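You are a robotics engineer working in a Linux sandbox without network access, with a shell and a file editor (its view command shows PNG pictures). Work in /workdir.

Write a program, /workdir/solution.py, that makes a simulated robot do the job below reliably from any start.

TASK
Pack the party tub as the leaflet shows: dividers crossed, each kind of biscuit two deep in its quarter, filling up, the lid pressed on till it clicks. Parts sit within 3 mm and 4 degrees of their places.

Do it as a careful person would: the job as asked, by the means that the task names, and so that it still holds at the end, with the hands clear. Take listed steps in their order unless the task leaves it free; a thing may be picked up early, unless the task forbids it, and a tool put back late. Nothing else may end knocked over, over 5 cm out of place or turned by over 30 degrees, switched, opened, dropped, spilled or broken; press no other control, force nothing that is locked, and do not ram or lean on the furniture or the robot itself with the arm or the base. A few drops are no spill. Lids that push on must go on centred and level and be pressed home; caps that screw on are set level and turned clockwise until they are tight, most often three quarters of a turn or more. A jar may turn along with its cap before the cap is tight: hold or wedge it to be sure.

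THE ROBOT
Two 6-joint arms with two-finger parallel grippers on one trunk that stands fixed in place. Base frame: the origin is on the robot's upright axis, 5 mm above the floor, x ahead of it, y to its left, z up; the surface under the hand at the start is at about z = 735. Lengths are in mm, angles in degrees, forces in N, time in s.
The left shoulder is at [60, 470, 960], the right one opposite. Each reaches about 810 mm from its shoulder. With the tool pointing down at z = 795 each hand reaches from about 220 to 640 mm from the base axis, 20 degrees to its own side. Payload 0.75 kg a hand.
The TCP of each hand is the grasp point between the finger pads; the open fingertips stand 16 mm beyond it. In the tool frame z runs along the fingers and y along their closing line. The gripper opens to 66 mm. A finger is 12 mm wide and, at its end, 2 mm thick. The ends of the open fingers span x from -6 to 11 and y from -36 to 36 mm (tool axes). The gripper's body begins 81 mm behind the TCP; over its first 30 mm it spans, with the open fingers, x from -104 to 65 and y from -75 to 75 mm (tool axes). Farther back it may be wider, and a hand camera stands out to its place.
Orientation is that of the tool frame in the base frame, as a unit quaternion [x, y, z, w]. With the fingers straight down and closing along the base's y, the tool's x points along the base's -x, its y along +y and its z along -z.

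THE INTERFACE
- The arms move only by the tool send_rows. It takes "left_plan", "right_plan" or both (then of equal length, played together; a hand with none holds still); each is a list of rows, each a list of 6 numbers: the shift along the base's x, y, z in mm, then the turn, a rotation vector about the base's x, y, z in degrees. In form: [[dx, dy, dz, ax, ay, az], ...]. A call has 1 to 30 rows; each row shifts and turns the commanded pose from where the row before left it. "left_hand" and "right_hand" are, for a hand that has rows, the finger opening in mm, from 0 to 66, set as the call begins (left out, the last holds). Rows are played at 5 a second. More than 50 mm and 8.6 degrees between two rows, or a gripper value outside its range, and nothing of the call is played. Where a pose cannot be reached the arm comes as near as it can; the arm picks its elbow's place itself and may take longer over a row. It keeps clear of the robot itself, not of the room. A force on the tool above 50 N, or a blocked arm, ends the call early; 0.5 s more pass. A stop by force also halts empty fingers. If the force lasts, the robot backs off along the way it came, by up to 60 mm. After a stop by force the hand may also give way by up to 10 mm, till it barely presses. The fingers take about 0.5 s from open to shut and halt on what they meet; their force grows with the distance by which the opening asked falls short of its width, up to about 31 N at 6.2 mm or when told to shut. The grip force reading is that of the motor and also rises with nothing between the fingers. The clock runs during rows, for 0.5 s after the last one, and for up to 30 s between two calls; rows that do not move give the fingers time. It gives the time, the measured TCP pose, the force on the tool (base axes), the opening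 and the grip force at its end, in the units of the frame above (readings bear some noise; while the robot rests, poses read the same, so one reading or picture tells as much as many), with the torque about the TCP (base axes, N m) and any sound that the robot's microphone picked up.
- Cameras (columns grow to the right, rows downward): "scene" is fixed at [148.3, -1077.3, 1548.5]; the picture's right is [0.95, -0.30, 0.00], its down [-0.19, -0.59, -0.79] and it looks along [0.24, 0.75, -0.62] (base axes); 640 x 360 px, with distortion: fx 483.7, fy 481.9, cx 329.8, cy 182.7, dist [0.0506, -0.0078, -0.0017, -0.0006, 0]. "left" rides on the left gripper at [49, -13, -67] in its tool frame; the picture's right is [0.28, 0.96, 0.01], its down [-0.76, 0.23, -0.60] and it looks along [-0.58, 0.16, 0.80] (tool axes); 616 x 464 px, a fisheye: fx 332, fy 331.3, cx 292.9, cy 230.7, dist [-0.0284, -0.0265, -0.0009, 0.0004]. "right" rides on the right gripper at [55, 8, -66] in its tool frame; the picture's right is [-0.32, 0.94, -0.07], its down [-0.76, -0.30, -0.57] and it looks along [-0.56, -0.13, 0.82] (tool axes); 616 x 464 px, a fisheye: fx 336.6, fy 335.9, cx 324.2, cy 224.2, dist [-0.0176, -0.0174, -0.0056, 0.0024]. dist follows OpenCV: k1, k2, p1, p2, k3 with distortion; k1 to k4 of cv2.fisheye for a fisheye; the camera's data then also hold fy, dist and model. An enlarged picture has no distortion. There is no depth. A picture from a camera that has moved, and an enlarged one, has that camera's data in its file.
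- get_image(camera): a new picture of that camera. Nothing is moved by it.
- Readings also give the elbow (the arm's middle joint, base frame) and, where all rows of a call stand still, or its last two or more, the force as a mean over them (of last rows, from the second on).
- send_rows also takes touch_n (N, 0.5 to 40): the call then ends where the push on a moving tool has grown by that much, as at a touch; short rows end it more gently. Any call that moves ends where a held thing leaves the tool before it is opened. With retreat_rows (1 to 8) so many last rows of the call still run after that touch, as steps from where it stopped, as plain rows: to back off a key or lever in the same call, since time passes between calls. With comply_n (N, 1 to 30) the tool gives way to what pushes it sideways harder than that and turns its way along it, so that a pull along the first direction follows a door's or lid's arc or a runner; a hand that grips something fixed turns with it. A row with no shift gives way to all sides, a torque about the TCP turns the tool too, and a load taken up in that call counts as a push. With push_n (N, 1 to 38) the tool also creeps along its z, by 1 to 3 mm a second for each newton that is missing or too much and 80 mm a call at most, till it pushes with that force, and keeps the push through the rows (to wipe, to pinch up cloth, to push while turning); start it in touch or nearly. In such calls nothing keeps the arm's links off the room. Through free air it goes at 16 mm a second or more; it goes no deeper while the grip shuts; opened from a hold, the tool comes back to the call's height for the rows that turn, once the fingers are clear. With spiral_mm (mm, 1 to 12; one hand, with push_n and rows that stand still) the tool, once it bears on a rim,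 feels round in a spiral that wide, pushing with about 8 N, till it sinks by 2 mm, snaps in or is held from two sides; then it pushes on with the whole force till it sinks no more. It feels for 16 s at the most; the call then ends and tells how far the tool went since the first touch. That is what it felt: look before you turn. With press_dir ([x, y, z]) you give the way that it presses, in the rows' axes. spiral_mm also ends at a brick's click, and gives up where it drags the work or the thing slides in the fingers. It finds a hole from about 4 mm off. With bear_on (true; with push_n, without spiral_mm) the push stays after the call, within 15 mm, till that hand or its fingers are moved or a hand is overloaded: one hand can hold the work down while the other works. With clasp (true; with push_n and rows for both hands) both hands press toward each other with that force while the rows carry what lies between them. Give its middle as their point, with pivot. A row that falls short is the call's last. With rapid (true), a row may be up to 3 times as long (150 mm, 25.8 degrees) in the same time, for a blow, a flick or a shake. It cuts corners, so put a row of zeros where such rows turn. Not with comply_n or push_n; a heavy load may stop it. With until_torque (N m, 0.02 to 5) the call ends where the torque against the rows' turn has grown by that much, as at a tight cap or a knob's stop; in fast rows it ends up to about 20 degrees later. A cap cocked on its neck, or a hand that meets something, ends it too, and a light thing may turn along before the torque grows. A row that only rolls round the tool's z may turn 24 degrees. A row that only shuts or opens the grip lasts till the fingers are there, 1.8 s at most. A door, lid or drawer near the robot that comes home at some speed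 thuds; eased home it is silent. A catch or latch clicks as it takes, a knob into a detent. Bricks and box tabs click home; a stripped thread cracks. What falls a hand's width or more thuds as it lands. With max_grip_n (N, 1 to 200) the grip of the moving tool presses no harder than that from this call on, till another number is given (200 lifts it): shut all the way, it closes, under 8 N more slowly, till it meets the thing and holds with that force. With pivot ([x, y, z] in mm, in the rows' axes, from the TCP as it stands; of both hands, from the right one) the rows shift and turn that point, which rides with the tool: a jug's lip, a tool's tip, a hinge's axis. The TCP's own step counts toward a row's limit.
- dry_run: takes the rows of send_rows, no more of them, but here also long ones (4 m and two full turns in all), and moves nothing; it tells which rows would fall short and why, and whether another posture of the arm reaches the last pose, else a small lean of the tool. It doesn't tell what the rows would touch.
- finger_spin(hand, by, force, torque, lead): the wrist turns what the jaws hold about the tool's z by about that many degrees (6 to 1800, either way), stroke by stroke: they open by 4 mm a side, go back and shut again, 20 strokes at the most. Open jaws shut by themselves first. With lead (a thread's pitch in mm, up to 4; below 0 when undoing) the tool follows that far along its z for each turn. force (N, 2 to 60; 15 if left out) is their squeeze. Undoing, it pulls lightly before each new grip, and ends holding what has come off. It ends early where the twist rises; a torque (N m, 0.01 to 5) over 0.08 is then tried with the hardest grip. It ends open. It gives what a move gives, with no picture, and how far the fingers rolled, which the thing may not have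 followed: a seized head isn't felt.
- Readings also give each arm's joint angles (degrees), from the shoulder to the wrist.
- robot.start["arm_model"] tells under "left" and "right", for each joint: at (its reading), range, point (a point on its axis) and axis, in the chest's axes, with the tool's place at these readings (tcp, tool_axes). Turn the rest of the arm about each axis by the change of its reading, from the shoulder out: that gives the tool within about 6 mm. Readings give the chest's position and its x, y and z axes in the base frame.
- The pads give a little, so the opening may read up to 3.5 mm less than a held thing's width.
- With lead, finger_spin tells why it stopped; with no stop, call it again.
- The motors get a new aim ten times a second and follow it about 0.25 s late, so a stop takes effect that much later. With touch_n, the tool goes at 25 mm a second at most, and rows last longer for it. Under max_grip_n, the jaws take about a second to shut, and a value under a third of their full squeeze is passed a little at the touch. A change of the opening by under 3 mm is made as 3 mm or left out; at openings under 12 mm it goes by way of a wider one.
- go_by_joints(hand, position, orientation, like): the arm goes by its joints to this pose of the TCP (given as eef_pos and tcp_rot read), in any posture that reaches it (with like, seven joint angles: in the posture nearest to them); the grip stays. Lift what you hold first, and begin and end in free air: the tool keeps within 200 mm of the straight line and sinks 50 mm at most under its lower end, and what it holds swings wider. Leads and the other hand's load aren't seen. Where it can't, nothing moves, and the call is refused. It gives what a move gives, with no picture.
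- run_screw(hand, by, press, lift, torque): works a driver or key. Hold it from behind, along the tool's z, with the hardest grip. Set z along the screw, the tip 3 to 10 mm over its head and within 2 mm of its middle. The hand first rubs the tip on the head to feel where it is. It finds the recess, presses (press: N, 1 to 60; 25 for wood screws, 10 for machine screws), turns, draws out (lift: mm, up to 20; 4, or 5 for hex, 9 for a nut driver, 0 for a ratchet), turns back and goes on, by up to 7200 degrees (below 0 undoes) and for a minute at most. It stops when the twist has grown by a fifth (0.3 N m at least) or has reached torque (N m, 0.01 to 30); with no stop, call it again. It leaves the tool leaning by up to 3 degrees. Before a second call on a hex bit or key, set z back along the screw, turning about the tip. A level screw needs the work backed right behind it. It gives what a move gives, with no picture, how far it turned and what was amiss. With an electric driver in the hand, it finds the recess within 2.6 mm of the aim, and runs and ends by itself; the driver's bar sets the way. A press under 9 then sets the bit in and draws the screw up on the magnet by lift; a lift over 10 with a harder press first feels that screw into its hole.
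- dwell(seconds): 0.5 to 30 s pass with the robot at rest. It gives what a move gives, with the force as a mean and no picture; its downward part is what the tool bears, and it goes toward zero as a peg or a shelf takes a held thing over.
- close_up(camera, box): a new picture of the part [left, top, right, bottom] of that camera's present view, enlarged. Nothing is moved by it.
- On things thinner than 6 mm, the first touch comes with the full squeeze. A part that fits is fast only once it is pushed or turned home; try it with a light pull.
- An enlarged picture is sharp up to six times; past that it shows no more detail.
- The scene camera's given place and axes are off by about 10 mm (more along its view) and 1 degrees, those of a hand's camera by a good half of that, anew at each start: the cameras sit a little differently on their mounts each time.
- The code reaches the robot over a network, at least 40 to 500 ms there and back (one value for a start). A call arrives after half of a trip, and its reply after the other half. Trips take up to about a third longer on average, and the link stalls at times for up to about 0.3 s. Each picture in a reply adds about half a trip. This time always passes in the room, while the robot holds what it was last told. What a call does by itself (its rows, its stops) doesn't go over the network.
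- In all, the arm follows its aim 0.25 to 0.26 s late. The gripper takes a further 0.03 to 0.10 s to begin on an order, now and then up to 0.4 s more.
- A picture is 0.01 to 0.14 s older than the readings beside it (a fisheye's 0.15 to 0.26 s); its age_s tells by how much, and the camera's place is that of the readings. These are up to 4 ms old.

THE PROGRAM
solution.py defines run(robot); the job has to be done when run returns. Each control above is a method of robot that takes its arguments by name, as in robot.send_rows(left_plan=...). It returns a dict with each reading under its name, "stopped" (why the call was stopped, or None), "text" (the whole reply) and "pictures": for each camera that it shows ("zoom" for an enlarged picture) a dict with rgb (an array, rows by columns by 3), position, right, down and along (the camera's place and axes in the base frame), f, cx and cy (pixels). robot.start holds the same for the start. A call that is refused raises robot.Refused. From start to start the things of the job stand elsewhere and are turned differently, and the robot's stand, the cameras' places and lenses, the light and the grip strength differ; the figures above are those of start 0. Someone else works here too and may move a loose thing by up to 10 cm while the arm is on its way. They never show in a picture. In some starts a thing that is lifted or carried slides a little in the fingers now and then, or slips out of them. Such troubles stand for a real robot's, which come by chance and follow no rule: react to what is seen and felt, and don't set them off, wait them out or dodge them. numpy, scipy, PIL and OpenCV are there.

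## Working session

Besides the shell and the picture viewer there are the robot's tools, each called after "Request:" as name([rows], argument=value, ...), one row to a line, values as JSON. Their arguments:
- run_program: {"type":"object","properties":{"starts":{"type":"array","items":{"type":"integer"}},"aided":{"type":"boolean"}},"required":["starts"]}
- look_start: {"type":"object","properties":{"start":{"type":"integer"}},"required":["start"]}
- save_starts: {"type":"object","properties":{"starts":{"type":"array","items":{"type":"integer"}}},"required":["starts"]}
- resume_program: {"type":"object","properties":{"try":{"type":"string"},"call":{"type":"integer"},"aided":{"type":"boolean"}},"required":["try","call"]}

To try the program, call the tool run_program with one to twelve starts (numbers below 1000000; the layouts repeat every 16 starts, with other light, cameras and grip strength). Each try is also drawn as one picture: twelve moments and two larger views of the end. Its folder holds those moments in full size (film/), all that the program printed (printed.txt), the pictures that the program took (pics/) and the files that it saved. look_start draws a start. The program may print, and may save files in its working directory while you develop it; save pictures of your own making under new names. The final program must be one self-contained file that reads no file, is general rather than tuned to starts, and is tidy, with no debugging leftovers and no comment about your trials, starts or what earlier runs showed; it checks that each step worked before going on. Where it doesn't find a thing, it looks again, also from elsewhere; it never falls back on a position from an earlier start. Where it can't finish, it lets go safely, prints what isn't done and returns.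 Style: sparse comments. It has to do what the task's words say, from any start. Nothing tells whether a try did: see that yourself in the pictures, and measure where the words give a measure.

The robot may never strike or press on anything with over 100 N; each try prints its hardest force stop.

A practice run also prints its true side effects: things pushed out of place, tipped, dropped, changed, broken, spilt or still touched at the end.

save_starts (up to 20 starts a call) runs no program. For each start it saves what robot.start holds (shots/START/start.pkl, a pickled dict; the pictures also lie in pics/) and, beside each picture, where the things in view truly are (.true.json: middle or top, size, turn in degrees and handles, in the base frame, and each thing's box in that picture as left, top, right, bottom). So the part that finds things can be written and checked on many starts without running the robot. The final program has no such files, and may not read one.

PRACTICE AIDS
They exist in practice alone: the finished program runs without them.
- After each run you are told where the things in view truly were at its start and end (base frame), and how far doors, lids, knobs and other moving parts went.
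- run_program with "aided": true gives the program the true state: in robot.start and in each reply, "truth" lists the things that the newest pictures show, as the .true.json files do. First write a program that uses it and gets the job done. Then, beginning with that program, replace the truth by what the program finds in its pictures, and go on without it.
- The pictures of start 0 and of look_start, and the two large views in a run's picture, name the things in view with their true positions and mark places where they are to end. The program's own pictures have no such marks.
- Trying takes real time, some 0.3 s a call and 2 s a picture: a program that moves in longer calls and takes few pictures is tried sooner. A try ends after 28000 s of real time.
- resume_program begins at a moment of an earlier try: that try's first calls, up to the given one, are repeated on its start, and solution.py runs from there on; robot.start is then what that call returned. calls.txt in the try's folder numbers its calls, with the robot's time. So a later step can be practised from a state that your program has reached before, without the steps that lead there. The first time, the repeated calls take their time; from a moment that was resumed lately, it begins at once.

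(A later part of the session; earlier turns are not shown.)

```bash
cd /workdir && ls && ls runs | tail -20 && wc -l src/*.py && cat src/h_job.py
```

```text
__pycache__
data
dev
pics
runs
shots
solution.py
src
src_021
start0
tools
view
018_start14
018_start8
018_start9
019_start9
020_start9
021_start32
021_start33
021_start34
021_start35
021_start36
021_start37
021_start38
021_start39
021_start42
021_start44
021_start45
021_start47
022_start33
022_start34
022_start35
    92 src/a_geom.py
   185 src/b_view.py
   118 src/c_shapes.py
   151 src/d_world.py
   154 src/e_search.py
   169 src/f_arm.py
   346 src/g_eyes.py
   845 src/h_job.py
  2060 total
# ---------------------------------------------------------------- the job

CLEAR_HEIGHT = 92.0
SOFT_GRIP, FULL_GRIP = 5, 200
BISCUIT_TOLERANCE = 2.2
GROUND = np.stack(np.mgrid[180:620:2.0, -480:320:2.0, 0:1], -1)[:, :, 0]


def cheapest(options, surcharge, what):
    """The best plan of these (cost, *plan); the slow surcharge is worked out only where it may matter."""
    least, best = np.inf, None
    for cost, *plan in sorted(options, key=lambda option: option[0]):
        if cost >= least:
            break
        cost += surcharge(*plan)
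        if cost < least:
            least, best = cost, plan
    if best is None:
        raise Failed(f"{what} is out of reach")
    return best


def depth_in(points, spot):
    """How far a spot lies inside the outline round these points, seen from above."""
    return cv2.pointPolygonTest(cv2.convexHull(np.float32(points)[:, :2].copy()), (spot[0], spot[1]), True)


class Job:
    def __init__(self, robot):
        self.world = World(robot.start)
        self.arms = {side: Arm(robot, self.world, side) for side in SHOULDERS}
        self.left, self.right = self.arms["left"], self.arms["right"]
        self.eyes = Eyes(robot, self.world, self.arms)
        self.order = None
        self.spots = []
        self.fitted = []
        self.stacks = [[] for _ in QUARTERS]
        self.unchecked = set()
        self.lost = []
        self.last_used = self.right
        self.flip = 0
        self.way_up = []
        self.fumbles = 0

    # ------------------------------------------------------------ getting about

    def place(self, name, offset=(0, 0, 0)):
        return apply(self.world.pose(name), np.array(offset) * self.world.scale)

    def on_table(self, x, y, height=0.0):
        return np.array([x, y, self.world.pose("table")[2, 3] + height])

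    def other(self, arm):
        return self.left if arm is self.right else self.right

    def holder(self):
        return next((arm for arm in self.arms.values() if arm.held), None)

    def nearest_arm(self, point):
        return min(self.arms.values(), key=lambda arm: norm(point - SHOULDERS[arm.side]))

    def raised(self, T):
        lowest = min(apply(T, FINGERTIP)[2], apply(T, HAND_CORNERS)[:, 2].min())
        return shifted(T, UP * max(self.on_table(0, 0, CLEAR_HEIGHT)[2] - lowest, 0))

    def rise(self, arm):
        T = self.raised(arm.pose)
        if T[2, 3] > arm.pose[2, 3] + 8:
            arm.go(shifted(arm.pose, 4 * UP), shifted(arm.pose, 8 * UP), T, step=12)

    def park(self, arm):
        T = frame(pointing(0), SHOULDERS[arm.side] + [260, 0, 20])
        if norm(difference(T, arm.pose)[:3]) > 40:
            self.rise(arm)
            arm.go(shifted(arm.pose, UP * max(T[2, 3] - 60 - arm.pose[2, 3], 0) / 2), T)

    def travel(self, arm, T, **options):
        """Goes to a pose over the top of everything, with the other arm out of the way."""
        self.last_used = arm
        if np.sign(SHOULDERS[arm.side][1]) * (T[1, 3] - self.other(arm).pose[1, 3]) < 380:
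            self.park(self.other(arm))
        if norm(T[:2, 3] - arm.pose[:2, 3]) < 15 and norm(difference(T, arm.pose)[3:]) < 8:
            arm.go(T, step=12, **options)
        else:
            self.rise(arm)
            arm.go(self.raised(T), T, **options)

    def viewpoint(self, arm, R, target, distance, aside=0.0):
        """The tool's pose that has a target in the part of the camera's view that the fingers leave free."""
        eye = self.world.pose(arm.side + " camera", arm.side)[:3, 3]
        ray = unit(np.array([-0.08 if arm.held else -0.27, aside - eye[1] / 170, 1.0]))
        return frame(R, target - R @ (eye + distance * ray)), R @ ray

    def aim(self, arm, target, distance, heading=None, pitch=0):
        """Looks down at a point."""
        wanted, fuss = (arm.bearing(target), 0.04) if heading is None else (heading, 0.5)
        options = [(lean + fuss * abs(turn), self.viewpoint(arm, pointing(wanted + turn, lean), target, distance)[0])
                   for lean, turn in itertools.product(range(pitch, 50, 5), range(-120, 121, 30))]
        self.travel(arm, *cheapest(options, arm.barrier, "a viewpoint"), opening=None if arm.held else 66)

    def peek(self, arm, target, direction):
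        """Looks at a point along about this direction."""
        options = []
        for turn, lean, aside in itertools.product(range(-120, 121, 20), range(-30, 31, 10), (-0.35, 0, 0.35)):
            T, ray = self.viewpoint(arm, pointing(arm.bearing(target) + turn, lean), target, 185, aside)
            options.append((angle_between(ray, direction) + abs(turn) / 20 + abs(lean) / 5 + 10 * abs(aside), T))
        self.travel(arm, *cheapest(options, arm.barrier, "a viewpoint"), opening=66)

    def locate(self, arm, name):
        """Finds the tub or the lid again, from ever farther off."""
        for distance, x, y in ((230, 0, 0), (320, 0, 0), (320, 0, -110), (320, 0, 110), (320, 100, 0), (320, -70, 0)):
            self.aim(arm, self.place(name) + [x, y, 20], distance)
            if self.eyes.find(self.eyes.look(arm.side), name):
                return
        raise Failed(f"the {name} is no longer to be seen")

    # ------------------------------------------------------------ looking the table over

    def tour(self):
        """Pictures of the whole table, the likeliest parts first."""
        for x in (380, 500, 270):
            for arm, ys in ((self.right, (-90, -250, -410, -570)), (self.left, (300, 150, 0))):
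                for y in ys:
                    self.aim(arm, self.on_table(x, y), 330, 0, -10)
                    yield self.eyes.look(arm.side), y == 0

    def survey(self):
        eyes, tubs = self.eyes, []
        for side, arm in self.arms.items():
            if not eyes.calibrate(side, eyes.lenses[side]):
                self.aim(arm, self.on_table(380, SHOULDERS[side][1] / 4), 300, 0)
                if not eyes.calibrate(side, eyes.take(side)):
                    raise Failed(f"the {side} camera does not show the fingers")
        for view, round_done in self.tour():
            below = self.world.pose(view.camera)[:3, 3]
            if "lid" not in eyes.things:
                any(score > 0.6 and eyes.adopt(view, "lid", LID, T, 0.75, 40)
                    for score, T in eyes.candidates(view, LID, below, 350, 2))
            elif norm((self.place("lid") - below)[:2]) < 300:
                eyes.find(view, "lid")
            eyes.notice_biscuits(view, (0.5, 0.4))
            tubs += eyes.candidates(view, TUB, below, 350, 6)
            if round_done and "lid" in eyes.things and eyes.loose and self.pick_out_tub(tubs):
                return
        raise Failed("the tub, its lid and the biscuits were not all found")

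    def pick_out_tub(self, candidates):
        tried = []
        for _, T in sorted(candidates, key=lambda candidate: -candidate[0]):
            centre = T[:3, 3]
            if (len(tried) == 4 or norm(centre - self.place("lid")) < 130
                    or any(norm(centre - other) < 60 for other in tried)
                    or any(norm(centre - self.place(name)) < 85 for name in self.eyes.loose)):
                continue
            tried.append(centre)
            arm = self.nearest_arm(centre)
            self.aim(arm, centre + 20 * UP, 230)
            view = self.eyes.look(arm.side)
            for _, near in self.eyes.candidates(view, TUB, centre, 110, 3):
                if self.eyes.adopt(view, "tub", TUB, frame(rot_z(wrap(yaw_of(near), 90)), near[:3, 3]), 0.7, 32):
                    return True
        return False

    def find_clear_spots(self):
        """Notes where a biscuit could be set down. Only between the things on it is there sure to be table."""
        eyes, maps = self.eyes, []
        for target in (np.mean([self.place(name) for name in eyes.loose], 0), self.place("tub", (0, 60, 0))):
            arm = self.nearest_arm(target)
            self.aim(arm, target + [30, 0, 0], 330, 0, -10)
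            view = eyes.look(arm.side)
            eyes.notice_biscuits(view, (0.5, 0.4))
            maps.append(eyes.clutter(view, GROUND + self.on_table(0, 0, 3)))
        clutter = np.nan_to_num(np.fmax(*maps), nan=0.2)
        tray = [self.place(name) for name in eyes.loose]
        for spot in tray:
            clutter[norm((GROUND - spot)[..., :2]) < 31] = 0
        clutter = ndimage.uniform_filter(clutter, 29)[::5, ::5]
        table = np.concatenate([spot + ring(25, 0, 8) for spot in tray]
                               + [self.place(name, around([[75, 75, 0]], 4)) for name in ("tub", "lid")])
        self.spots = [(200 * mess + 10 * (depth_in(tray, spot) < -8), spot + TRAY_FLOOR * UP * (depth_in(tray, spot) > -30))
                      for spot, mess in zip(GROUND[::5, ::5].reshape(-1, 3), clutter.ravel())
                      if mess < 0.25 and depth_in(table, spot) > 0]

    def read_leaflet(self):
        for across, pitch, distance in ((-40, 40, 400), (100, 40, 400), (-160, 35, 360), (220, 35, 360)):
            target = self.place("tub", (370, across, 110))
            arm = self.nearest_arm(self.place("tub", (0, across, 0)))
            self.aim(arm, target, distance, yaw_of(self.world.pose("tub")), pitch)
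            self.order = self.eyes.read_leaflet(arm.side)
            if self.order:
                return
        raise Failed("the leaflet could not be read")

    # ------------------------------------------------------------ taking and letting go

    def close_on(self, arm, name, force, widths, play, middle=(0, 0, 0), face=None):
        """Shuts the fingers, which centre the thing and turn the face with this normal square to themselves."""
        opening = arm.grip(0, force)
        if not widths[0] < opening < widths[1]:
            arm.grip(max(opening, widths[1]) + 4)
            raise Failed(f"the fingers missed the {name}")
        arm.held, grip, self.fumbles = name, arm.side + " grip", 0
        self.world.link(grip, arm.side, frame(p=FINGERTIP - 6 * UP), np.zeros(6))
        T, middle = self.world.pose(name, grip), np.array(middle) * self.world.scale
        R = T[:3, :3]
        if face is not None:
            R = rot(np.degrees(np.cross(R @ face, [0, np.sign(R[1] @ face), 0]))) @ R
        self.world.link(name, grip, frame(R, apply(T, middle) * [1, 0, 1] - R @ middle), play)

    def lift(self, arm, way):
        """Lifts a wide part, first drawing it this way out from under the robot's platform if need be."""
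        points = self.place(arm.held, np.concatenate(self.eyes.things[arm.held].bodies))
        nearest = points[abs(points[:, 1]) < PLATFORM_HALF + 12, 0].min(initial=np.inf)
        out = way / max(abs(way[0]), 0.5) * np.sign(way[0]) * max(PLATFORM_FRONT + 14 - nearest, 0)
        height = 80 if points[:, 0].min() > PLATFORM_FRONT + 55 else PLATFORM_TOP + 30 - points[:, 2].min()
        self.way_up = [shifted(arm.pose, shift) for shift in (3 * UP, out + 7 * UP, out + 25 * UP, out + height * UP)]
        arm.go(*self.way_up[:3], step=5)
        arm.go(self.way_up[3], step=12)

    def let_go(self, arm, wider):
        arm.held = None
        arm.grip(arm.opening + wider)
        self.rise(arm)

    def note_loss(self, name):
        """Forgets how a thing lies that has fallen or been disturbed."""
        where = self.place(name)
        if kind_of(name) in KINDS:
            self.eyes.loose.discard(name)
            self.lost.append((name, self.on_table(*where[:2], 15)))
        else:
            self.eyes.stand(name, FALLEN_LID if name == "lid" else divider(SLOTS[name], "pale"), self.world.pose(name))

    def put_down(self, arm):
        """Frees a hand: a biscuit goes to a clear spot, another part back to where it was taken from."""
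        name = arm.held
        if kind_of(name) in KINDS:
            self.set_down(arm)
        else:
            self.travel(arm, self.way_up[-1], within=2)
            arm.glide(*self.way_up[-2::-1], step=6)
            self.note_loss(name)
            self.let_go(arm, 16)

    def contents(self):
        return self.fitted + [stack[-1] for stack in self.stacks if stack]

    def watch(self, arm):
        """Measures the held thing and the tub under it in one picture. Tells whether the tub is still there."""
        view = self.eyes.look(arm.side)
        if not self.eyes.track_held(view, arm) and arm.held not in SLOTS:
            raise Failed(f"the {arm.held} has shifted in the fingers")
        self.world.fade("tub", 1.0, spread(0.8, 0, 0, 0.4))
        return self.eyes.track_tub(view, self.contents(), arm.held != "lid")

    def hover(self, arm, target, **options):
        """Holds a thing at a pose over the tub until a picture of both confirms it."""
        for _ in range(4):
            self.travel(arm, target(), within=1.6, **options)
            if not self.watch(arm):
                self.locate(self.other(arm) if arm.held == "lid" else arm, "tub")
            elif arm.miss(target(), **options) < 3.5:
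                return
            elif angle_between(target()[:3, 2], arm.pose[:3, 2]) > 12 and not arm.reaches(target()):
                break
        raise Failed(f"the {arm.held} could not be lined up with the tub")

    def look_into_tub(self, arm, towards):
        """Measures the tub and its contents from above. Returns the parts that are about where they should be."""
        self.world.fade("tub", 1.0, spread(1.5, 0, 0, 0.7))
        for _ in range(2):
            self.aim(arm, self.place("tub", (*towards, 20)), 185, pitch=-10)
            view = self.eyes.look(arm.side)
            if arm.held:
                self.eyes.track_held(view, arm)
            if self.eyes.find(view, "tub") or self.eyes.track_tub(view, self.fitted):
                return [name for name in self.contents() if self.eyes.track(view, name)]
            self.locate(arm, "tub")
        raise Failed("the tub cannot be made out")

    def room(self, T, opening, skip=None):
        """The least gap between the hand at this pose and the table, the tub, its dividers or a biscuit."""
        world, k = self.world, self.world.scale
        points, corners = apply(T, finger_points(opening)), apply(T, HAND_CORNERS)
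        local = apply(inverse(world.pose("tub")), points) / k
        far, near, z = abs(local[:, :2]).max(1), abs(local[:, :2]).min(1), local[:, 2]
        wall = TUB_FOOT_HALF - 1.25 + (TUB_HALF - TUB_FOOT_HALF) * z / TUB_HEIGHT
        gaps = [z.min(), np.maximum(abs(far - wall) - 1.25, 3 * (z - TUB_HEIGHT)).min(),
< truncated lines 332-584 >
... packers if max(needs[arm] - 6, pitch) <= least + 3]
        arm, pitch = min(direct or [(arm, 3) for arm in needs], key=lambda pair: needs[pair[0]] + pair[1])
        view = None
        if tilt_of(self.world.pose(name)) < 15:
            self.aim(arm, self.place(name, BISCUIT_MIDDLE), 180)
            view = eyes.look(arm.side)
            if name not in eyes.notice_biscuits(view) and not (name in eyes.loose and eyes.track(view, name)):
                eyes.loose.discard(name)
                raise Failed(f"the {name} has moved")
        self.take_biscuit(arm, name, *self.biscuit_hold(arm, name, view, pitch))

    def deliver_biscuit(self, arm):
        """Seats the held biscuit in its quarter, or sets it down if this hold or this arm won't do."""
        world, name = self.world, arm.held
        quarter = self.order.index(kind_of(name))
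        layer = len(self.stacks[quarter])
        plan = self.quarter_plan(arm, quarter, world.pose(name, arm.side)[:3, 2])
        if not plan or plan[0] > self.packers(quarter)[0][1] + 9 or layer > min(map(len, self.stacks)):
            return self.set_down(arm)
        wider = 4.5 + 2 * layer

        def seat(height, roll=0):
            R = pointing(yaw_of(world.pose("tub")) + plan[1], plan[0], roll)
            middle = BISCUIT_MIDDLE * world.scale
            return frame(R, self.biscuit_seat(quarter) + height * UP + middle - R @ apply(world.pose(name, arm.side), middle))

        def surcharge(height, roll):
            return arm.barrier(seat(height, roll)) + 20 * (self.room(seat(height, roll), arm.opening + wider) < 0.5)

        self.hover(arm, lambda: seat(58 - 12 * layer))
        # the fingers get deeper if they lean away from the wall, which is higher than the divider
        low, roll = cheapest([(height + abs(roll) / 3, height, roll) for height in np.arange(2, 10, 0.5)
                              for roll in range(-5, 6)], surcharge, "the tub's floor")
        arm.go(seat(low + 14, roll), seat(low + 8, roll), within=1.5, step=10)
        self.watch(arm)
        arm.go(seat(low, roll), within=0.9, lever=20, upright=0.35, step=3)
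        self.stack(name, quarter)
        self.let_go(arm, wider)

    def check_quarter(self, quarter):
        """Measures the top biscuit of a quarter, and strikes it off the stack if it is out of place."""
        stack = self.stacks[quarter]
        if stack:
            name = stack[-1]
            self.world.fade(name, 1.0, spread(3.5, 0, 0, 0))
            if name not in self.look_into_tub(self.last_used, QUARTERS[quarter] * 0.7):
                return self.note_loss(stack.pop())
            if norm((self.place(name) - self.biscuit_seat(quarter))[:2]) > BISCUIT_TOLERANCE:
                return self.eyes.loose.add(stack.pop())
        self.unchecked.remove(quarter)

    # ------------------------------------------------------------ stray biscuits

    def find_stray(self):
        """Finds the lost biscuit, however it lies: near where it was lost, or else anywhere on the table."""
        eyes, (name, where), tried = self.eyes, self.lost[-1], []
        kind = kind_of(name)
        known = eyes.of_kind(kind) + self.stacks[self.order.index(kind)]
        if len(known) > 1:
            self.lost.pop()
            return
        arm = self.nearest_arm(where)
        self.aim(arm, where, 260, pitch=-15)
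        for view, _ in itertools.chain([(eyes.look(arm.side), None)], self.tour()):
            eyes.track(view, "tub")
            centre, radius = (self.world.pose(view.camera)[:3, 3], 200) if tried else (where, 130)
            for point in [*eyes.blobs([view], kind, known, centre, radius, np.array([15.0])), where]:
                if all(norm(point - other) > 25 for other in tried):
                    tried.append(point)
                    if self.inspect_stray(name, known, point):
                        self.lost.pop()
                        return
        raise Failed(f"the {name} was not found")

    def inspect_stray(self, name, known, point):
        """Looks at a point from three sides, and enters the biscuit if it is there."""
        world, eyes, arm, views = self.world, self.eyes, self.nearest_arm(point), []
        if self.least_pitch(arm, point + [30, 0, 0]) > 36:
            return False
        tub = world.pose("tub")
        slants = ring(0.5, -1, 3)
        if eyes.in_tub(point, 10):
            # through the clear walls, as the dividers would be in the way
            slants = np.array([[0, 0, -1], [-0.55, 0, -1], [0, -0.55, -1]]) * np.sign(apply(inverse(tub), point))
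        for number, slant in enumerate(slants):
            self.peek(arm, point, tub[:3, :3] @ unit(slant))
            view = eyes.look(arm.side)
            if eyes.in_tub(point, 60):
                world.fade("tub", 1.0, spread(2, 0, 0, 1) * (number == 0))
                eyes.track_tub(view, self.fitted)
            views.append(eyes.pin(view, f"viewpoint {number}"))
        T = eyes.fit_stray(views, kind_of(name), known, point)
        if T is None:
            return False
        parent = "tub" if eyes.in_tub(T[:3, 3]) else "table"
        world.link(name, parent, inverse(world.pose(parent)) @ T, spread(1.0 if parent == "tub" else 6, 1.0, 2, 2))
        eyes.things[name] = biscuit(kind_of(name), "any" if parent == "tub" else "colour")
        eyes.loose.add(name)
        return True

    def drag(self, name, shift):
        """Slides a biscuit along under the shut fingertips, which bear on it lightly."""
        eyes, normal, fingers = self.eyes, self.world.pose(name)[:3, 2], finger_points(0)
        uphill = BISCUIT_RADIUS * self.world.scale * unit(UP - normal[2] * normal) * (abs(normal[2]) < 0.6)
        origin, top = self.place(name), self.place(name, BISCUIT_MIDDLE) + uphill

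        def touch(heading, lean, ahead):
            poses = (tips_at(pointing(heading, lean), top + ahead * unit(shift) + z * UP) for z in np.arange(18, -12, -0.25))
            return next((T for T in poses if eyes.biscuit_gap(name, apply(T, fingers)) < 0), None)

        def surcharge(arm, heading, lean, ahead):
            rough = tips_at(pointing(heading, lean), top)
            T = None if arm.barrier(shifted(rough, 45 * UP), shifted(rough, shift)) else touch(heading, lean, ahead)
            return np.inf if T is None else self.squeeze(T, 0, name) + self.squeeze(shifted(T, shift), 0, name)

        arm, *plan = cheapest([(abs(lean) + abs(turn) / 30 + ahead + 5 * (arm is not self.last_used),
                                arm, arm.bearing(top) + turn, lean, ahead) for arm in self.arms.values()
                               for lean in range(-20, 26, 5) for turn in range(-90, 91, 30) for ahead in (0, 4, 8)],
                              surcharge, f"the top of the {name}")
        T = touch(*plan)
        self.travel(arm, shifted(T, 45 * UP), opening=0)
        eyes.track_tub(eyes.look(arm.side), self.contents() + [name])
        T = shifted(T, self.place(name) - origin)
        arm.go(shifted(T, 7 * UP), within=1.2, upright=1, step=8)
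        arm.go(shifted(T, -2.5 * UP), step=1.5, in_touch=True)
        T = shifted(T, np.r_[(arm.tips - apply(T, FINGERTIP))[:2], -2.5])
        # the soft joints make the tips fall short by a little
        arm.go(T, shifted(T, shift + 1.2 * unit(shift)), step=2, in_touch=True)
        self.rise(arm)

    def sort_out(self, name):
        """Takes one step with a biscuit that lies wrongly in the tub: slides it home, takes it out or frees it."""
        world, middle = self.world, self.place(name, BISCUIT_MIDDLE)
        quarter = min(range(4), key=lambda quarter: norm((self.biscuit_seat(quarter) - middle)[:2]))
        shift = (self.biscuit_seat(quarter) - middle) * [1, 1, 0]
        self.unchecked.add(quarter)
        if (self.order[quarter] == kind_of(name) and not self.stacks[quarter] and tilt_of(world.pose(name)) < 8
                and self.place(name)[2] < self.biscuit_seat(quarter)[2] + 5):
            if norm(shift) > BISCUIT_TOLERANCE - 0.5:
                self.drag(name, shift)
            return self.stack(name, quarter)
        for arm, pitch in self.packers(quarter):
            try:
                hold = self.biscuit_hold(arm, name, None, pitch)
            except Failed:
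                continue
            return self.take_biscuit(arm, name, *hold)
        self.drag(name, shift if abs(world.pose(name)[2, 2]) > 0.98 else 9 * unit(shift))
        self.note_loss(name)

    def strays(self):
        """The biscuits that lie wrongly in the tub, from the top down."""
        return sorted((name for name in self.eyes.loose if self.eyes.in_tub(self.place(name, BISCUIT_MIDDLE))),
                      key=lambda name: -self.place(name, BISCUIT_MIDDLE)[2])

    def pack_biscuits(self):
        for _ in range(70):
            arm, quarter = self.holder(), min(range(4), key=lambda quarter: len(self.stacks[quarter]))
            if arm and (self.lost or self.strays()):
                self.set_down(arm)
            elif self.lost:
                self.find_stray()
            elif self.strays():
                self.sort_out(self.strays()[0])
            elif self.unchecked:
                self.check_quarter(min(self.unchecked))
            elif arm:
                self.deliver_biscuit(arm)
            elif len(self.stacks[quarter]) < 2:
                self.fetch_biscuit(quarter)
            else:
                return
        raise Failed("the biscuits do not stay in their places")

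    # ------------------------------------------------------------ the lid

    def lid_seat(self, turn, height=0.0):
        return self.world.pose("tub") @ frame(rot_z(turn), (LID_SEAT * self.world.scale + height) * UP)

    def take_lid(self):
        world, arm = self.world, self.right
        self.locate(arm, "lid")
        options = []
        for heading, pitch, turn in itertools.product(range(0, 360, 15), range(0, 31, 5), range(0, 360, 90)):
            hold = tips_at(pointing(heading, pitch), (16 * world.scale + pitch / 10) * UP)
            options.append((pitch + abs(wrap(heading, 90)) / 10, hold, turn))
        hold, self.flip = cheapest(
            options, lambda T, turn: self.effort(arm, world.pose("lid") @ T, self.lid_seat(turn) @ T), "the lid")

        def grasp(height):
            return world.pose("lid") @ shifted(hold, height * UP)

        self.travel(arm, grasp(40), within=2, opening=46)
        if not self.eyes.track(self.eyes.look(arm.side), "lid"):
            raise Failed("the lid has moved")
        arm.go(grasp(22), within=2)
        arm.go(grasp(0), within=1.3, step=6)
        self.close_on(arm, "lid", FULL_GRIP, (17, 33), [1, 0.5, 1.3, 0.5, 0.6, 1])
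        for stack in self.stacks:
            self.eyes.things[stack[-1]] = biscuit(kind_of(stack[-1]), "any")
        self.lift(arm, np.array([1.0, 0, 0]))
        return arm

    def set_lid(self):
        world = self.world
        arm = self.holder() or self.take_lid()

        def seat(height):
            return self.lid_seat(self.flip, height) @ inverse(world.pose("lid", arm.side))

        self.hover(arm, lambda: seat(60), lever=80)
        self.hover(arm, lambda: seat(20), lever=80)
        arm.clicked = False
        arm.go(seat(11), within=1.1, lever=80, upright=0.3, step=3)
        arm.go(seat(2.5), step=2)
        world.link("lid", "tub", inverse(world.pose("tub")) @ self.lid_seat(self.flip, 2), spread(3, 3, 2, 2))
        self.eyes.things["lid"] = FALLEN_LID
        self.let_go(arm, 18)

    def lid_is_square(self):
        """Measures the lid against the parts seen through it. Tells whether it lies centred and level."""
        arm, eyes = self.right, self.eyes
        self.aim(arm, self.place("lid", 20 * UP), 165, pitch=-10)
        self.world.fade("tub", 1.0, spread(3, 0, 0, 1))
        self.world.fade("lid", 1.0, spread(2, 2, 1, 1))
        view = eyes.look(arm.side)
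        seen = eyes.track(view, "lid", start=self.world.pose("lid"))
        view.hidden += eyes.patch(view, "lid")
        seen = seen and eyes.track_tub(view, self.contents(), False)
        error = difference(self.world.pose("lid"), self.lid_seat(self.flip))
        return seen and norm(error[:2]) < 2.5 and abs(error[3:]).max() < 1.7

    def press_lid(self):
        arm = self.right
        knob = self.place("lid", (0, 0, KNOB_TOP))
        R = pointing(arm.bearing(knob), self.least_pitch(arm, knob))
        self.travel(arm, tips_at(R, knob + 25 * UP), opening=0)
        arm.go(tips_at(R, knob + 10 * UP), within=1.5)
        arm.go(tips_at(R, knob), step=2)
        for force in (8, 14, 20, 25, 30, 34, 38, 41):
            arm.press(force)
            if arm.clicked:
                break
        arm.press(0)
        arm.go(shifted(arm.pose, 10 * UP), shifted(arm.pose, 80 * UP), step=10)

    def close_tub(self):
        if not (self.right.clicked and self.world.links["lid"][0] == "tub"):
            self.set_lid()
        for _ in range(2):
            if not self.lid_is_square() and not self.right.clicked:
                raise Failed("the lid lies askew on the tub")
            self.press_lid()
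            if self.right.clicked:
                return
        raise Failed("the lid did not click")

    # ------------------------------------------------------------ the whole

    def recover(self):
        """Gets the hands clear after a step has failed, and notes what can no longer be trusted."""
        arm = self.holder()
        if arm and arm.grip(0) < 0.8:
            self.note_loss(arm.held)
            arm.held = None
            if self.eyes.in_tub(arm.tips, 60):
                self.unchecked = set(range(4))
        elif arm:
            self.fumbles += 1
            if self.fumbles > 1 and arm.held not in SLOTS:
                self.put_down(arm)
        elif "tub" in self.eyes.things and self.strays() and not self.lost:
            self.note_loss(self.strays()[0])
        for arm in self.arms.values():
            self.rise(arm)

    def withdraw(self):
        if self.holder():
            self.put_down(self.holder())
        for arm in self.arms.values():
            self.park(arm)


def run(robot):
    job = Job(robot)

    def attempt(label, step, tries):
        for count in range(tries):
            try:
                if count:
                    job.recover()
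                step()
                return True
            except (Failed, robot.Refused) as problem:
                print(f"{label}: {problem}")
        return False

    steps = [("look the table over", job.survey, 2), ("find clear spots", job.find_clear_spots, 2),
             ("read the leaflet", job.read_leaflet, 2), ("cross the dividers", job.cross_dividers, 8),
             ("pack the biscuits", job.pack_biscuits, 12), ("press the lid on", job.close_tub, 8)]
    while steps and attempt(*steps[0]):
        del steps[0]
    attempt("clear the hands", job.withdraw, 3)
    if steps:
        print("Not done:", "; ".join(label for label, _, _ in steps))
```

```bash
cd /workdir && sed -n 328,590p src/h_job.py
```

```text
    def effort(self, arm, *poses):
        """A cost for how far the wrist has to twist for these poses, endless if one is out of reach."""
        return arm.barrier(*poses) + sum(abs(self.world.joints_for(arm.side, T)[5]) for T in poses) / 35

    def take_divider(self, name):
        world, arm = self.world, self.right
        self.find_divider(name)
        options = []
        for turn, along, pitch, flip in itertools.product((0, 180), (22, -22), range(0, 31, 5), (0, 180)):
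            tips = rot_z(turn) @ [along, 0, DIVIDER_HEIGHT * world.scale - 13]
            options.append((pitch + 12 * (along < 0), tips_at(pointing(turn, pitch), tips), flip))
        hold, self.flip = cheapest(
            options, lambda T, flip: self.effort(arm, world.pose(name) @ T, self.divider_seat(name, flip) @ T), f"the {name}")

        def grasp(height):
            return shifted(world.pose(name) @ hold, height * UP)

        self.travel(arm, grasp(30), within=2, opening=20)
        if not self.eyes.track(self.eyes.look(arm.side), name, 0.45, 8):
            raise Failed(f"the {name} has moved")
        arm.go(grasp(20), within=1.5)
        arm.go(grasp(0), within=1.2, step=5)
        self.eyes.track(self.eyes.look(arm.side), name, 0.45, 6)
        if arm.miss(grasp(0)) > 1.2:
            arm.go(grasp(0), within=1.2)
        self.close_on(arm, name, FULL_GRIP, (0.8, 6), [1.2, 0.12, 1.5, 0.25, 0.4, 0.3], face=[0, 1, 0])
        self.eyes.track_held(self.eyes.look(arm.side), arm)
        self.eyes.things[name] = divider(SLOTS[name], "any")
        self.lift(arm, world.pose(name)[:3, 0])
        return arm

    def fit_divider(self, name):
        world = self.world
        arm = self.holder() or self.take_divider(name)

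        def seat(height, turn=0):
            return self.divider_seat(name, self.flip + turn, height * world.scale) @ inverse(world.pose(name, arm.side))

        self.hover(arm, lambda: seat(60), lever=76)
        # turned aside, its ends pass the rim with room to spare
        aside = min((-14, 14), key=lambda turn: arm.barrier(seat(40, turn)))
        arm.go(seat(52, aside), within=2, lever=76, step=6)
        arm.go(seat(40, aside), within=1.7, lever=50, upright=1, step=3)
        arm.go(seat(40), within=1.6, lever=76, upright=0.7, step=2)
        self.watch(arm)
        arm.go(seat(38), within=1.0, lever=76, upright=0.3, step=3)
        for height in (24, 10, 0.5):
            arm.go(seat(height), step=3)
            if arm.pose[2, 3] - seat(height)[2, 3] > 4.5:
                raise Failed(f"the {name} stuck on its way down")
        world.link(name, "tub", inverse(world.pose("tub")) @ self.divider_seat(name, self.flip),
                   spread(0.7, 0.4, 0.7, 0.4))
        self.fitted.append(name)
        self.let_go(arm, 10)

    def cross_dividers(self):
        for name in SLOTS:
            if name not in self.fitted:
                self.fit_divider(name)
            if not any(name in self.look_into_tub(self.right, towards) for towards in ((-25, -25), (30, 30), (-30, 30))):
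                raise Failed(f"the {name} is not to be seen in its place")

    # ------------------------------------------------------------ biscuits

    def biscuit_seat(self, quarter):
        """Where the next biscuit of a quarter goes."""
        return self.place("tub", [*QUARTERS[quarter], TUB_FLOOR + len(self.stacks[quarter]) * BISCUIT_HEIGHT])

    def stack(self, name, quarter):
        """Enters a biscuit as seated, subject to a check."""
        seat = apply(inverse(self.world.pose("tub")), self.biscuit_seat(quarter))
        self.world.link(name, "tub", frame(p=seat), spread(0, 0.5, 1, 1))
        self.eyes.things[name] = biscuit(kind_of(name))
        self.eyes.loose.discard(name)
        self.stacks[quarter].append(name)
        self.unchecked.add(quarter)

    def quarter_plan(self, arm, quarter, normal=None):
        """(pitch, turn) to hold a biscuit level in its quarter, the fingers square to the dividers, or None."""
        seat, yaw = self.biscuit_seat(quarter), yaw_of(self.world.pose("tub"))
        plans = []
        for turn, pitch in itertools.product((-180, -90, 0, 90), range(-6, 25, 3)):
            R = pointing(yaw + turn, pitch)
            tilt = 0 if normal is None else angle_between(R[2], normal)
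            if tilt < 12 and all(arm.reaches(tips_at(R, seat + height * UP)) for height in (8, 66)):
                plans.append((abs(pitch) + tilt ** 2 / 10 + abs(wrap(yaw + turn - arm.bearing(seat))) / 45, pitch, turn))
        return min(plans)[1:] if plans else None

    def packers(self, quarter):
        """The arms that can fill a quarter, the better one first, with the pitch that each needs."""
        plans = [(arm, self.quarter_plan(arm, quarter)) for arm in (self.right, self.left)]
        pitches = sorted(((arm, plan[0]) for arm, plan in plans if plan), key=lambda pair: pair[1])
        if not pitches:
            raise Failed("the tub is out of reach")
        return pitches

    def least_pitch(self, arm, point):
        bearing = arm.bearing(point)
        turns = (0, 90, -90, 120, -120) if point[0] < 280 else (0,)
        return next((pitch for pitch in range(0, 37, 3) for turn in turns
                     if arm.reaches(tips_at(pointing(bearing + turn, pitch), point))), np.inf)

    def biscuit_hold(self, arm, name, view, pitch):
        """How best to take a biscuit as it lies, by its rim or its faces, so that it is level at this pitch:
        the tool's turn, the tips' offset from the biscuit's middle, and the opening."""
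        radius = BISCUIT_RADIUS * self.world.scale
        middle, normal = self.place(name, BISCUIT_MIDDLE), self.world.pose(name)[:3, 2]
        pads = around([[x, radius + y, 0] for x in (-8, -4, 0, 4, 8) for y in (4, 6, 8, 10, 13)], 2)
        level, options = pointing(0, pitch)[2], []
        for heading in yaw_of(self.world.pose("tub")) + np.arange(0, 360, 15):
            crowd = np.nan_to_num(self.eyes.clutter(view, middle + pads @ rot_z(heading).T), nan=0.3).mean() if view else 0
            for lean, roll in itertools.product(range(-42, 43, 3), [0] if view else (0, 4, -4, 9, -9, 18, -18, 30, -30)):
                R = pointing(heading, lean, roll)
                _, across, along = normal @ R
                cost = (60 * crowd + abs(wrap(heading - arm.bearing(middle))) / 45 + (lean ** 2 + roll ** 2) / 60
                        + angle_between(normal @ R, level) * (3 if normal[2] < -0.5 else 1))
                if abs(across) < 0.2:
                    depth = 4 * (1 - along ** 2) * (abs(normal[2]) < 0.9)
                    options += [(cost + 40 * abs(across) + abs(back) + 2 * high + 11 - wider,
                                 R, back * R[:, 0] + (depth - high) * R[:, 2], 2 * radius + wider)
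                                for back, high, wider in ((0, 0, 11), (0, 1.5, 5), (-4, 1.5, 5), (4, 1.5, 5))]
                elif abs(across) > 0.94:
                    edge = (5 - radius) * unit(R[:, 2] - along * normal)
                    options.append((cost + 300 * (1 - abs(across)), R, edge + 5 * R[:, 2], 22))

        def surcharge(R, offset, opening):
            T = tips_at(R, middle + offset)
            return arm.barrier(T, T @ frame(p=-24 * UP)) or self.squeeze(T, opening, name)

        return cheapest(options, surcharge, f"the {name}")

    def take_biscuit(self, arm, name, R, offset, opening):
        eyes, k = self.eyes, self.world.scale
        inside = eyes.in_tub(self.place(name))
        plain = not inside and tilt_of(self.world.pose(name)) < 15

        def grasp(distance):
            return tips_at(R, self.place(name, BISCUIT_MIDDLE) + offset - distance * R[:, 2])

        self.travel(arm, grasp(24 if plain else 45), within=2, opening=opening if opening > 30 else 50)
        view = eyes.look(arm.side)
        if inside:
            eyes.track_tub(view, self.fitted)
        if not eyes.track(view, name) and plain:
            eyes.notice_biscuits(view)
            raise Failed(f"the {name} has moved")
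        arm.go(grasp(11 if plain else 26), within=1.3, step=6, opening=opening)
        arm.go(grasp(0), within=1.4, upright=0.8, step=4)
        if opening > 30:
            self.close_on(arm, name, SOFT_GRIP, 2 * k * BISCUIT_RADIUS + np.array([-7, 4]), spread(1.5, 1, 2, 1), BISCUIT_MIDDLE)
        else:
            self.close_on(arm, name, SOFT_GRIP, (7, 19), spread(2, 2, 2, 2), BISCUIT_MIDDLE, UP)
        eyes.loose.remove(name)
        eyes.things[name] = biscuit(kind_of(name))
        self.rise(arm)

    def set_down(self, giver):
        """Sets the held biscuit down, as nearly filling up as can be, where its packer gets a good hold of it."""
        world, eyes, name = self.world, self.eyes, giver.held
        taker = self.packers(self.order.index(kind_of(name)))[0][0]
        others = np.array([self.place(other) for other in eyes.loose] + [self.place("lid")])
        spots = []
        for cost, spot in self.spots:
            spot = self.on_table(*spot)
            gap = min(norm((others - spot)[:, :2]).min() - 2 * BISCUIT_RADIUS * world.scale,
                      abs(apply(inverse(world.pose("tub")), spot)[:2]).max() - (TUB_HALF + 30) * world.scale)
            if gap > 4:
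                stretch = [max(norm((spot - SHOULDERS[arm.side])[:2]) - 560, 0) for arm in (giver, taker)]
                spots.append((cost + max(16 - gap, 0) + stretch[0] / 4 + stretch[1] / 2 + max(280 - spot[0], 0) / 3
                              + norm(spot - SHOULDERS[taker.side]) / 30, spot))
        spots.sort(key=lambda pair: pair[0])

        def rest(spot, heading, lean, roll, height):
            R, held = pointing(heading, lean, roll), world.pose(name, giver.side)
            depth = BISCUIT_HEIGHT / 2 * abs(R[2] @ held[:3, 2]) + BISCUIT_RADIUS * norm(R[:2] @ held[:3, 2])
            return frame(R, spot + (depth * world.scale + height) * UP - R @ apply(held, BISCUIT_MIDDLE * world.scale))

        def surcharge(*plan):
            return giver.barrier(rest(*plan, 0), rest(*plan, 40)) or self.squeeze(rest(*plan, 1), giver.opening + 9, name)

        leans = []
        for lean, roll in itertools.product(range(-48, 52, 3), (0, -20, 20, -36, 36)):
            tilt = angle_between(pointing(0, lean, roll)[2], world.pose(name, giver.side)[:3, 2])
            # up to about 100 degrees it stands on its rim, beyond that it falls on its face
            leans.append((min(tilt ** 2 / 12, 1.5 * tilt) + lean ** 2 / 100 + abs(roll) / 2 if tilt < 99 else 500 - tilt, lean, roll))
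        plan = cheapest([(cost + more + abs(turn) / 45, spot, giver.bearing(spot) + turn, lean, roll)
                         for cost, spot in spots[:8] + spots[8::len(spots) // 24 + 1]
                         for more, lean, roll in sorted(leans)[:16] for turn in range(-150, 181, 30)],
                        surcharge, "a clear spot on the table")
        self.travel(giver, rest(*plan, 25), within=2.5)
        eyes.track_held(eyes.look(giver.side), giver)
        giver.go(rest(*plan, 8), within=2, upright=1, step=8)
        giver.go(rest(*plan, 1.5), step=3)
        tilt, giver.held = tilt_of(world.pose(name)), None
        world.link(name, "table", frame(p=plan[0] - self.on_table(0, 0)), spread(4, 2, 1, 1))
        eyes.loose.add(name)
        if tilt > 25 or self.fumbles:
            self.note_loss(name)
        giver.grip(giver.opening + 9)
        giver.go(giver.pose @ frame(p=-24 * UP), step=8)
        self.rise(giver)

    def fetch_biscuit(self, quarter):
        """Takes a biscuit for a quarter, if possible with an arm that can also seat it."""
        eyes, kind, packers = self.eyes, self.order[quarter], self.packers(quarter)
        packer, least = packers[0]
        if not eyes.of_kind(kind):
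            self.lost.append((f"{kind} biscuit {next(eyes.serial)}", self.place("tub", (0, 220, 15))))
            return
        name = min(eyes.of_kind(kind), key=lambda name: (tilt_of(self.world.pose(name)) < 15,
                                                         norm(self.place(name) - SHOULDERS[packer.side])))
        needs = {arm: self.least_pitch(arm, self.place(name)) for arm in self.arms.values()}
        direct = [(arm, pitch) for arm, pitch in packers if max(needs[arm] - 6, pitch) <= least + 3]
        arm, pitch = min(direct or [(arm, 3) for arm in needs], key=lambda pair: needs[pair[0]] + pair[1])
        view = None
        if tilt_of(self.world.pose(name)) < 15:
            self.aim(arm, self.place(name, BISCUIT_MIDDLE), 180)
            view = eyes.look(arm.side)
            if name not in eyes.notice_biscuits(view) and not (name in eyes.loose and eyes.track(view, name)):
                eyes.loose.discard(name)
                raise Failed(f"the {name} has moved")
        self.take_biscuit(arm, name, *self.biscuit_hold(arm, name, view, pitch))

    def deliver_biscuit(self, arm):
        """Seats the held biscuit in its quarter, or sets it down if this hold or this arm won't do."""
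        world, name = self.world, arm.held
        quarter = self.order.index(kind_of(name))
        layer = len(self.stacks[quarter])
        plan = self.quarter_plan(arm, quarter, world.pose(name, arm.side)[:3, 2])
        if not plan or plan[0] > self.packers(quarter)[0][1] + 9 or layer > min(map(len, self.stacks)):
            return self.set_down(arm)
        wider = 4.5 + 2 * layer

        def seat(height, roll=0):
            R = pointing(yaw_of(world.pose("tub")) + plan[1], plan[0], roll)
            middle = BISCUIT_MIDDLE * world.scale
            return frame(R, self.biscuit_seat(quarter) + height * UP + middle - R @ apply(world.pose(name, arm.side), middle))

        def surcharge(height, roll):
            return arm.barrier(seat(height, roll)) + 20 * (self.room(seat(height, roll), arm.opening + wider) < 0.5)

        self.hover(arm, lambda: seat(58 - 12 * layer))
        # the fingers get deeper if they lean away from the wall, which is higher than the divider
        low, roll = cheapest([(height + abs(roll) / 3, height, roll) for height in np.arange(2, 10, 0.5)
                              for roll in range(-5, 6)], surcharge, "the tub's floor")
        arm.go(seat(low + 14, roll), seat(low + 8, roll), within=1.5, step=10)
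        self.watch(arm)
        arm.go(seat(low, roll), within=0.9, lever=20, upright=0.35, step=3)
        self.stack(name, quarter)
        self.let_go(arm, wider)

    def check_quarter(self, quarter):
        """Measures the top biscuit of a quarter, and strikes it off the stack if it is out of place."""
        stack = self.stacks[quarter]
        if stack:
            name = stack[-1]
            self.world.fade(name, 1.0, spread(3.5, 0, 0, 0))
            if name not in self.look_into_tub(self.last_used, QUARTERS[quarter] * 0.7):
                return self.note_loss(stack.pop())
            if norm((self.place(name) - self.biscuit_seat(quarter))[:2]) > BISCUIT_TOLERANCE:
                return self.eyes.loose.add(stack.pop())
        self.unchecked.remove(quarter)
```

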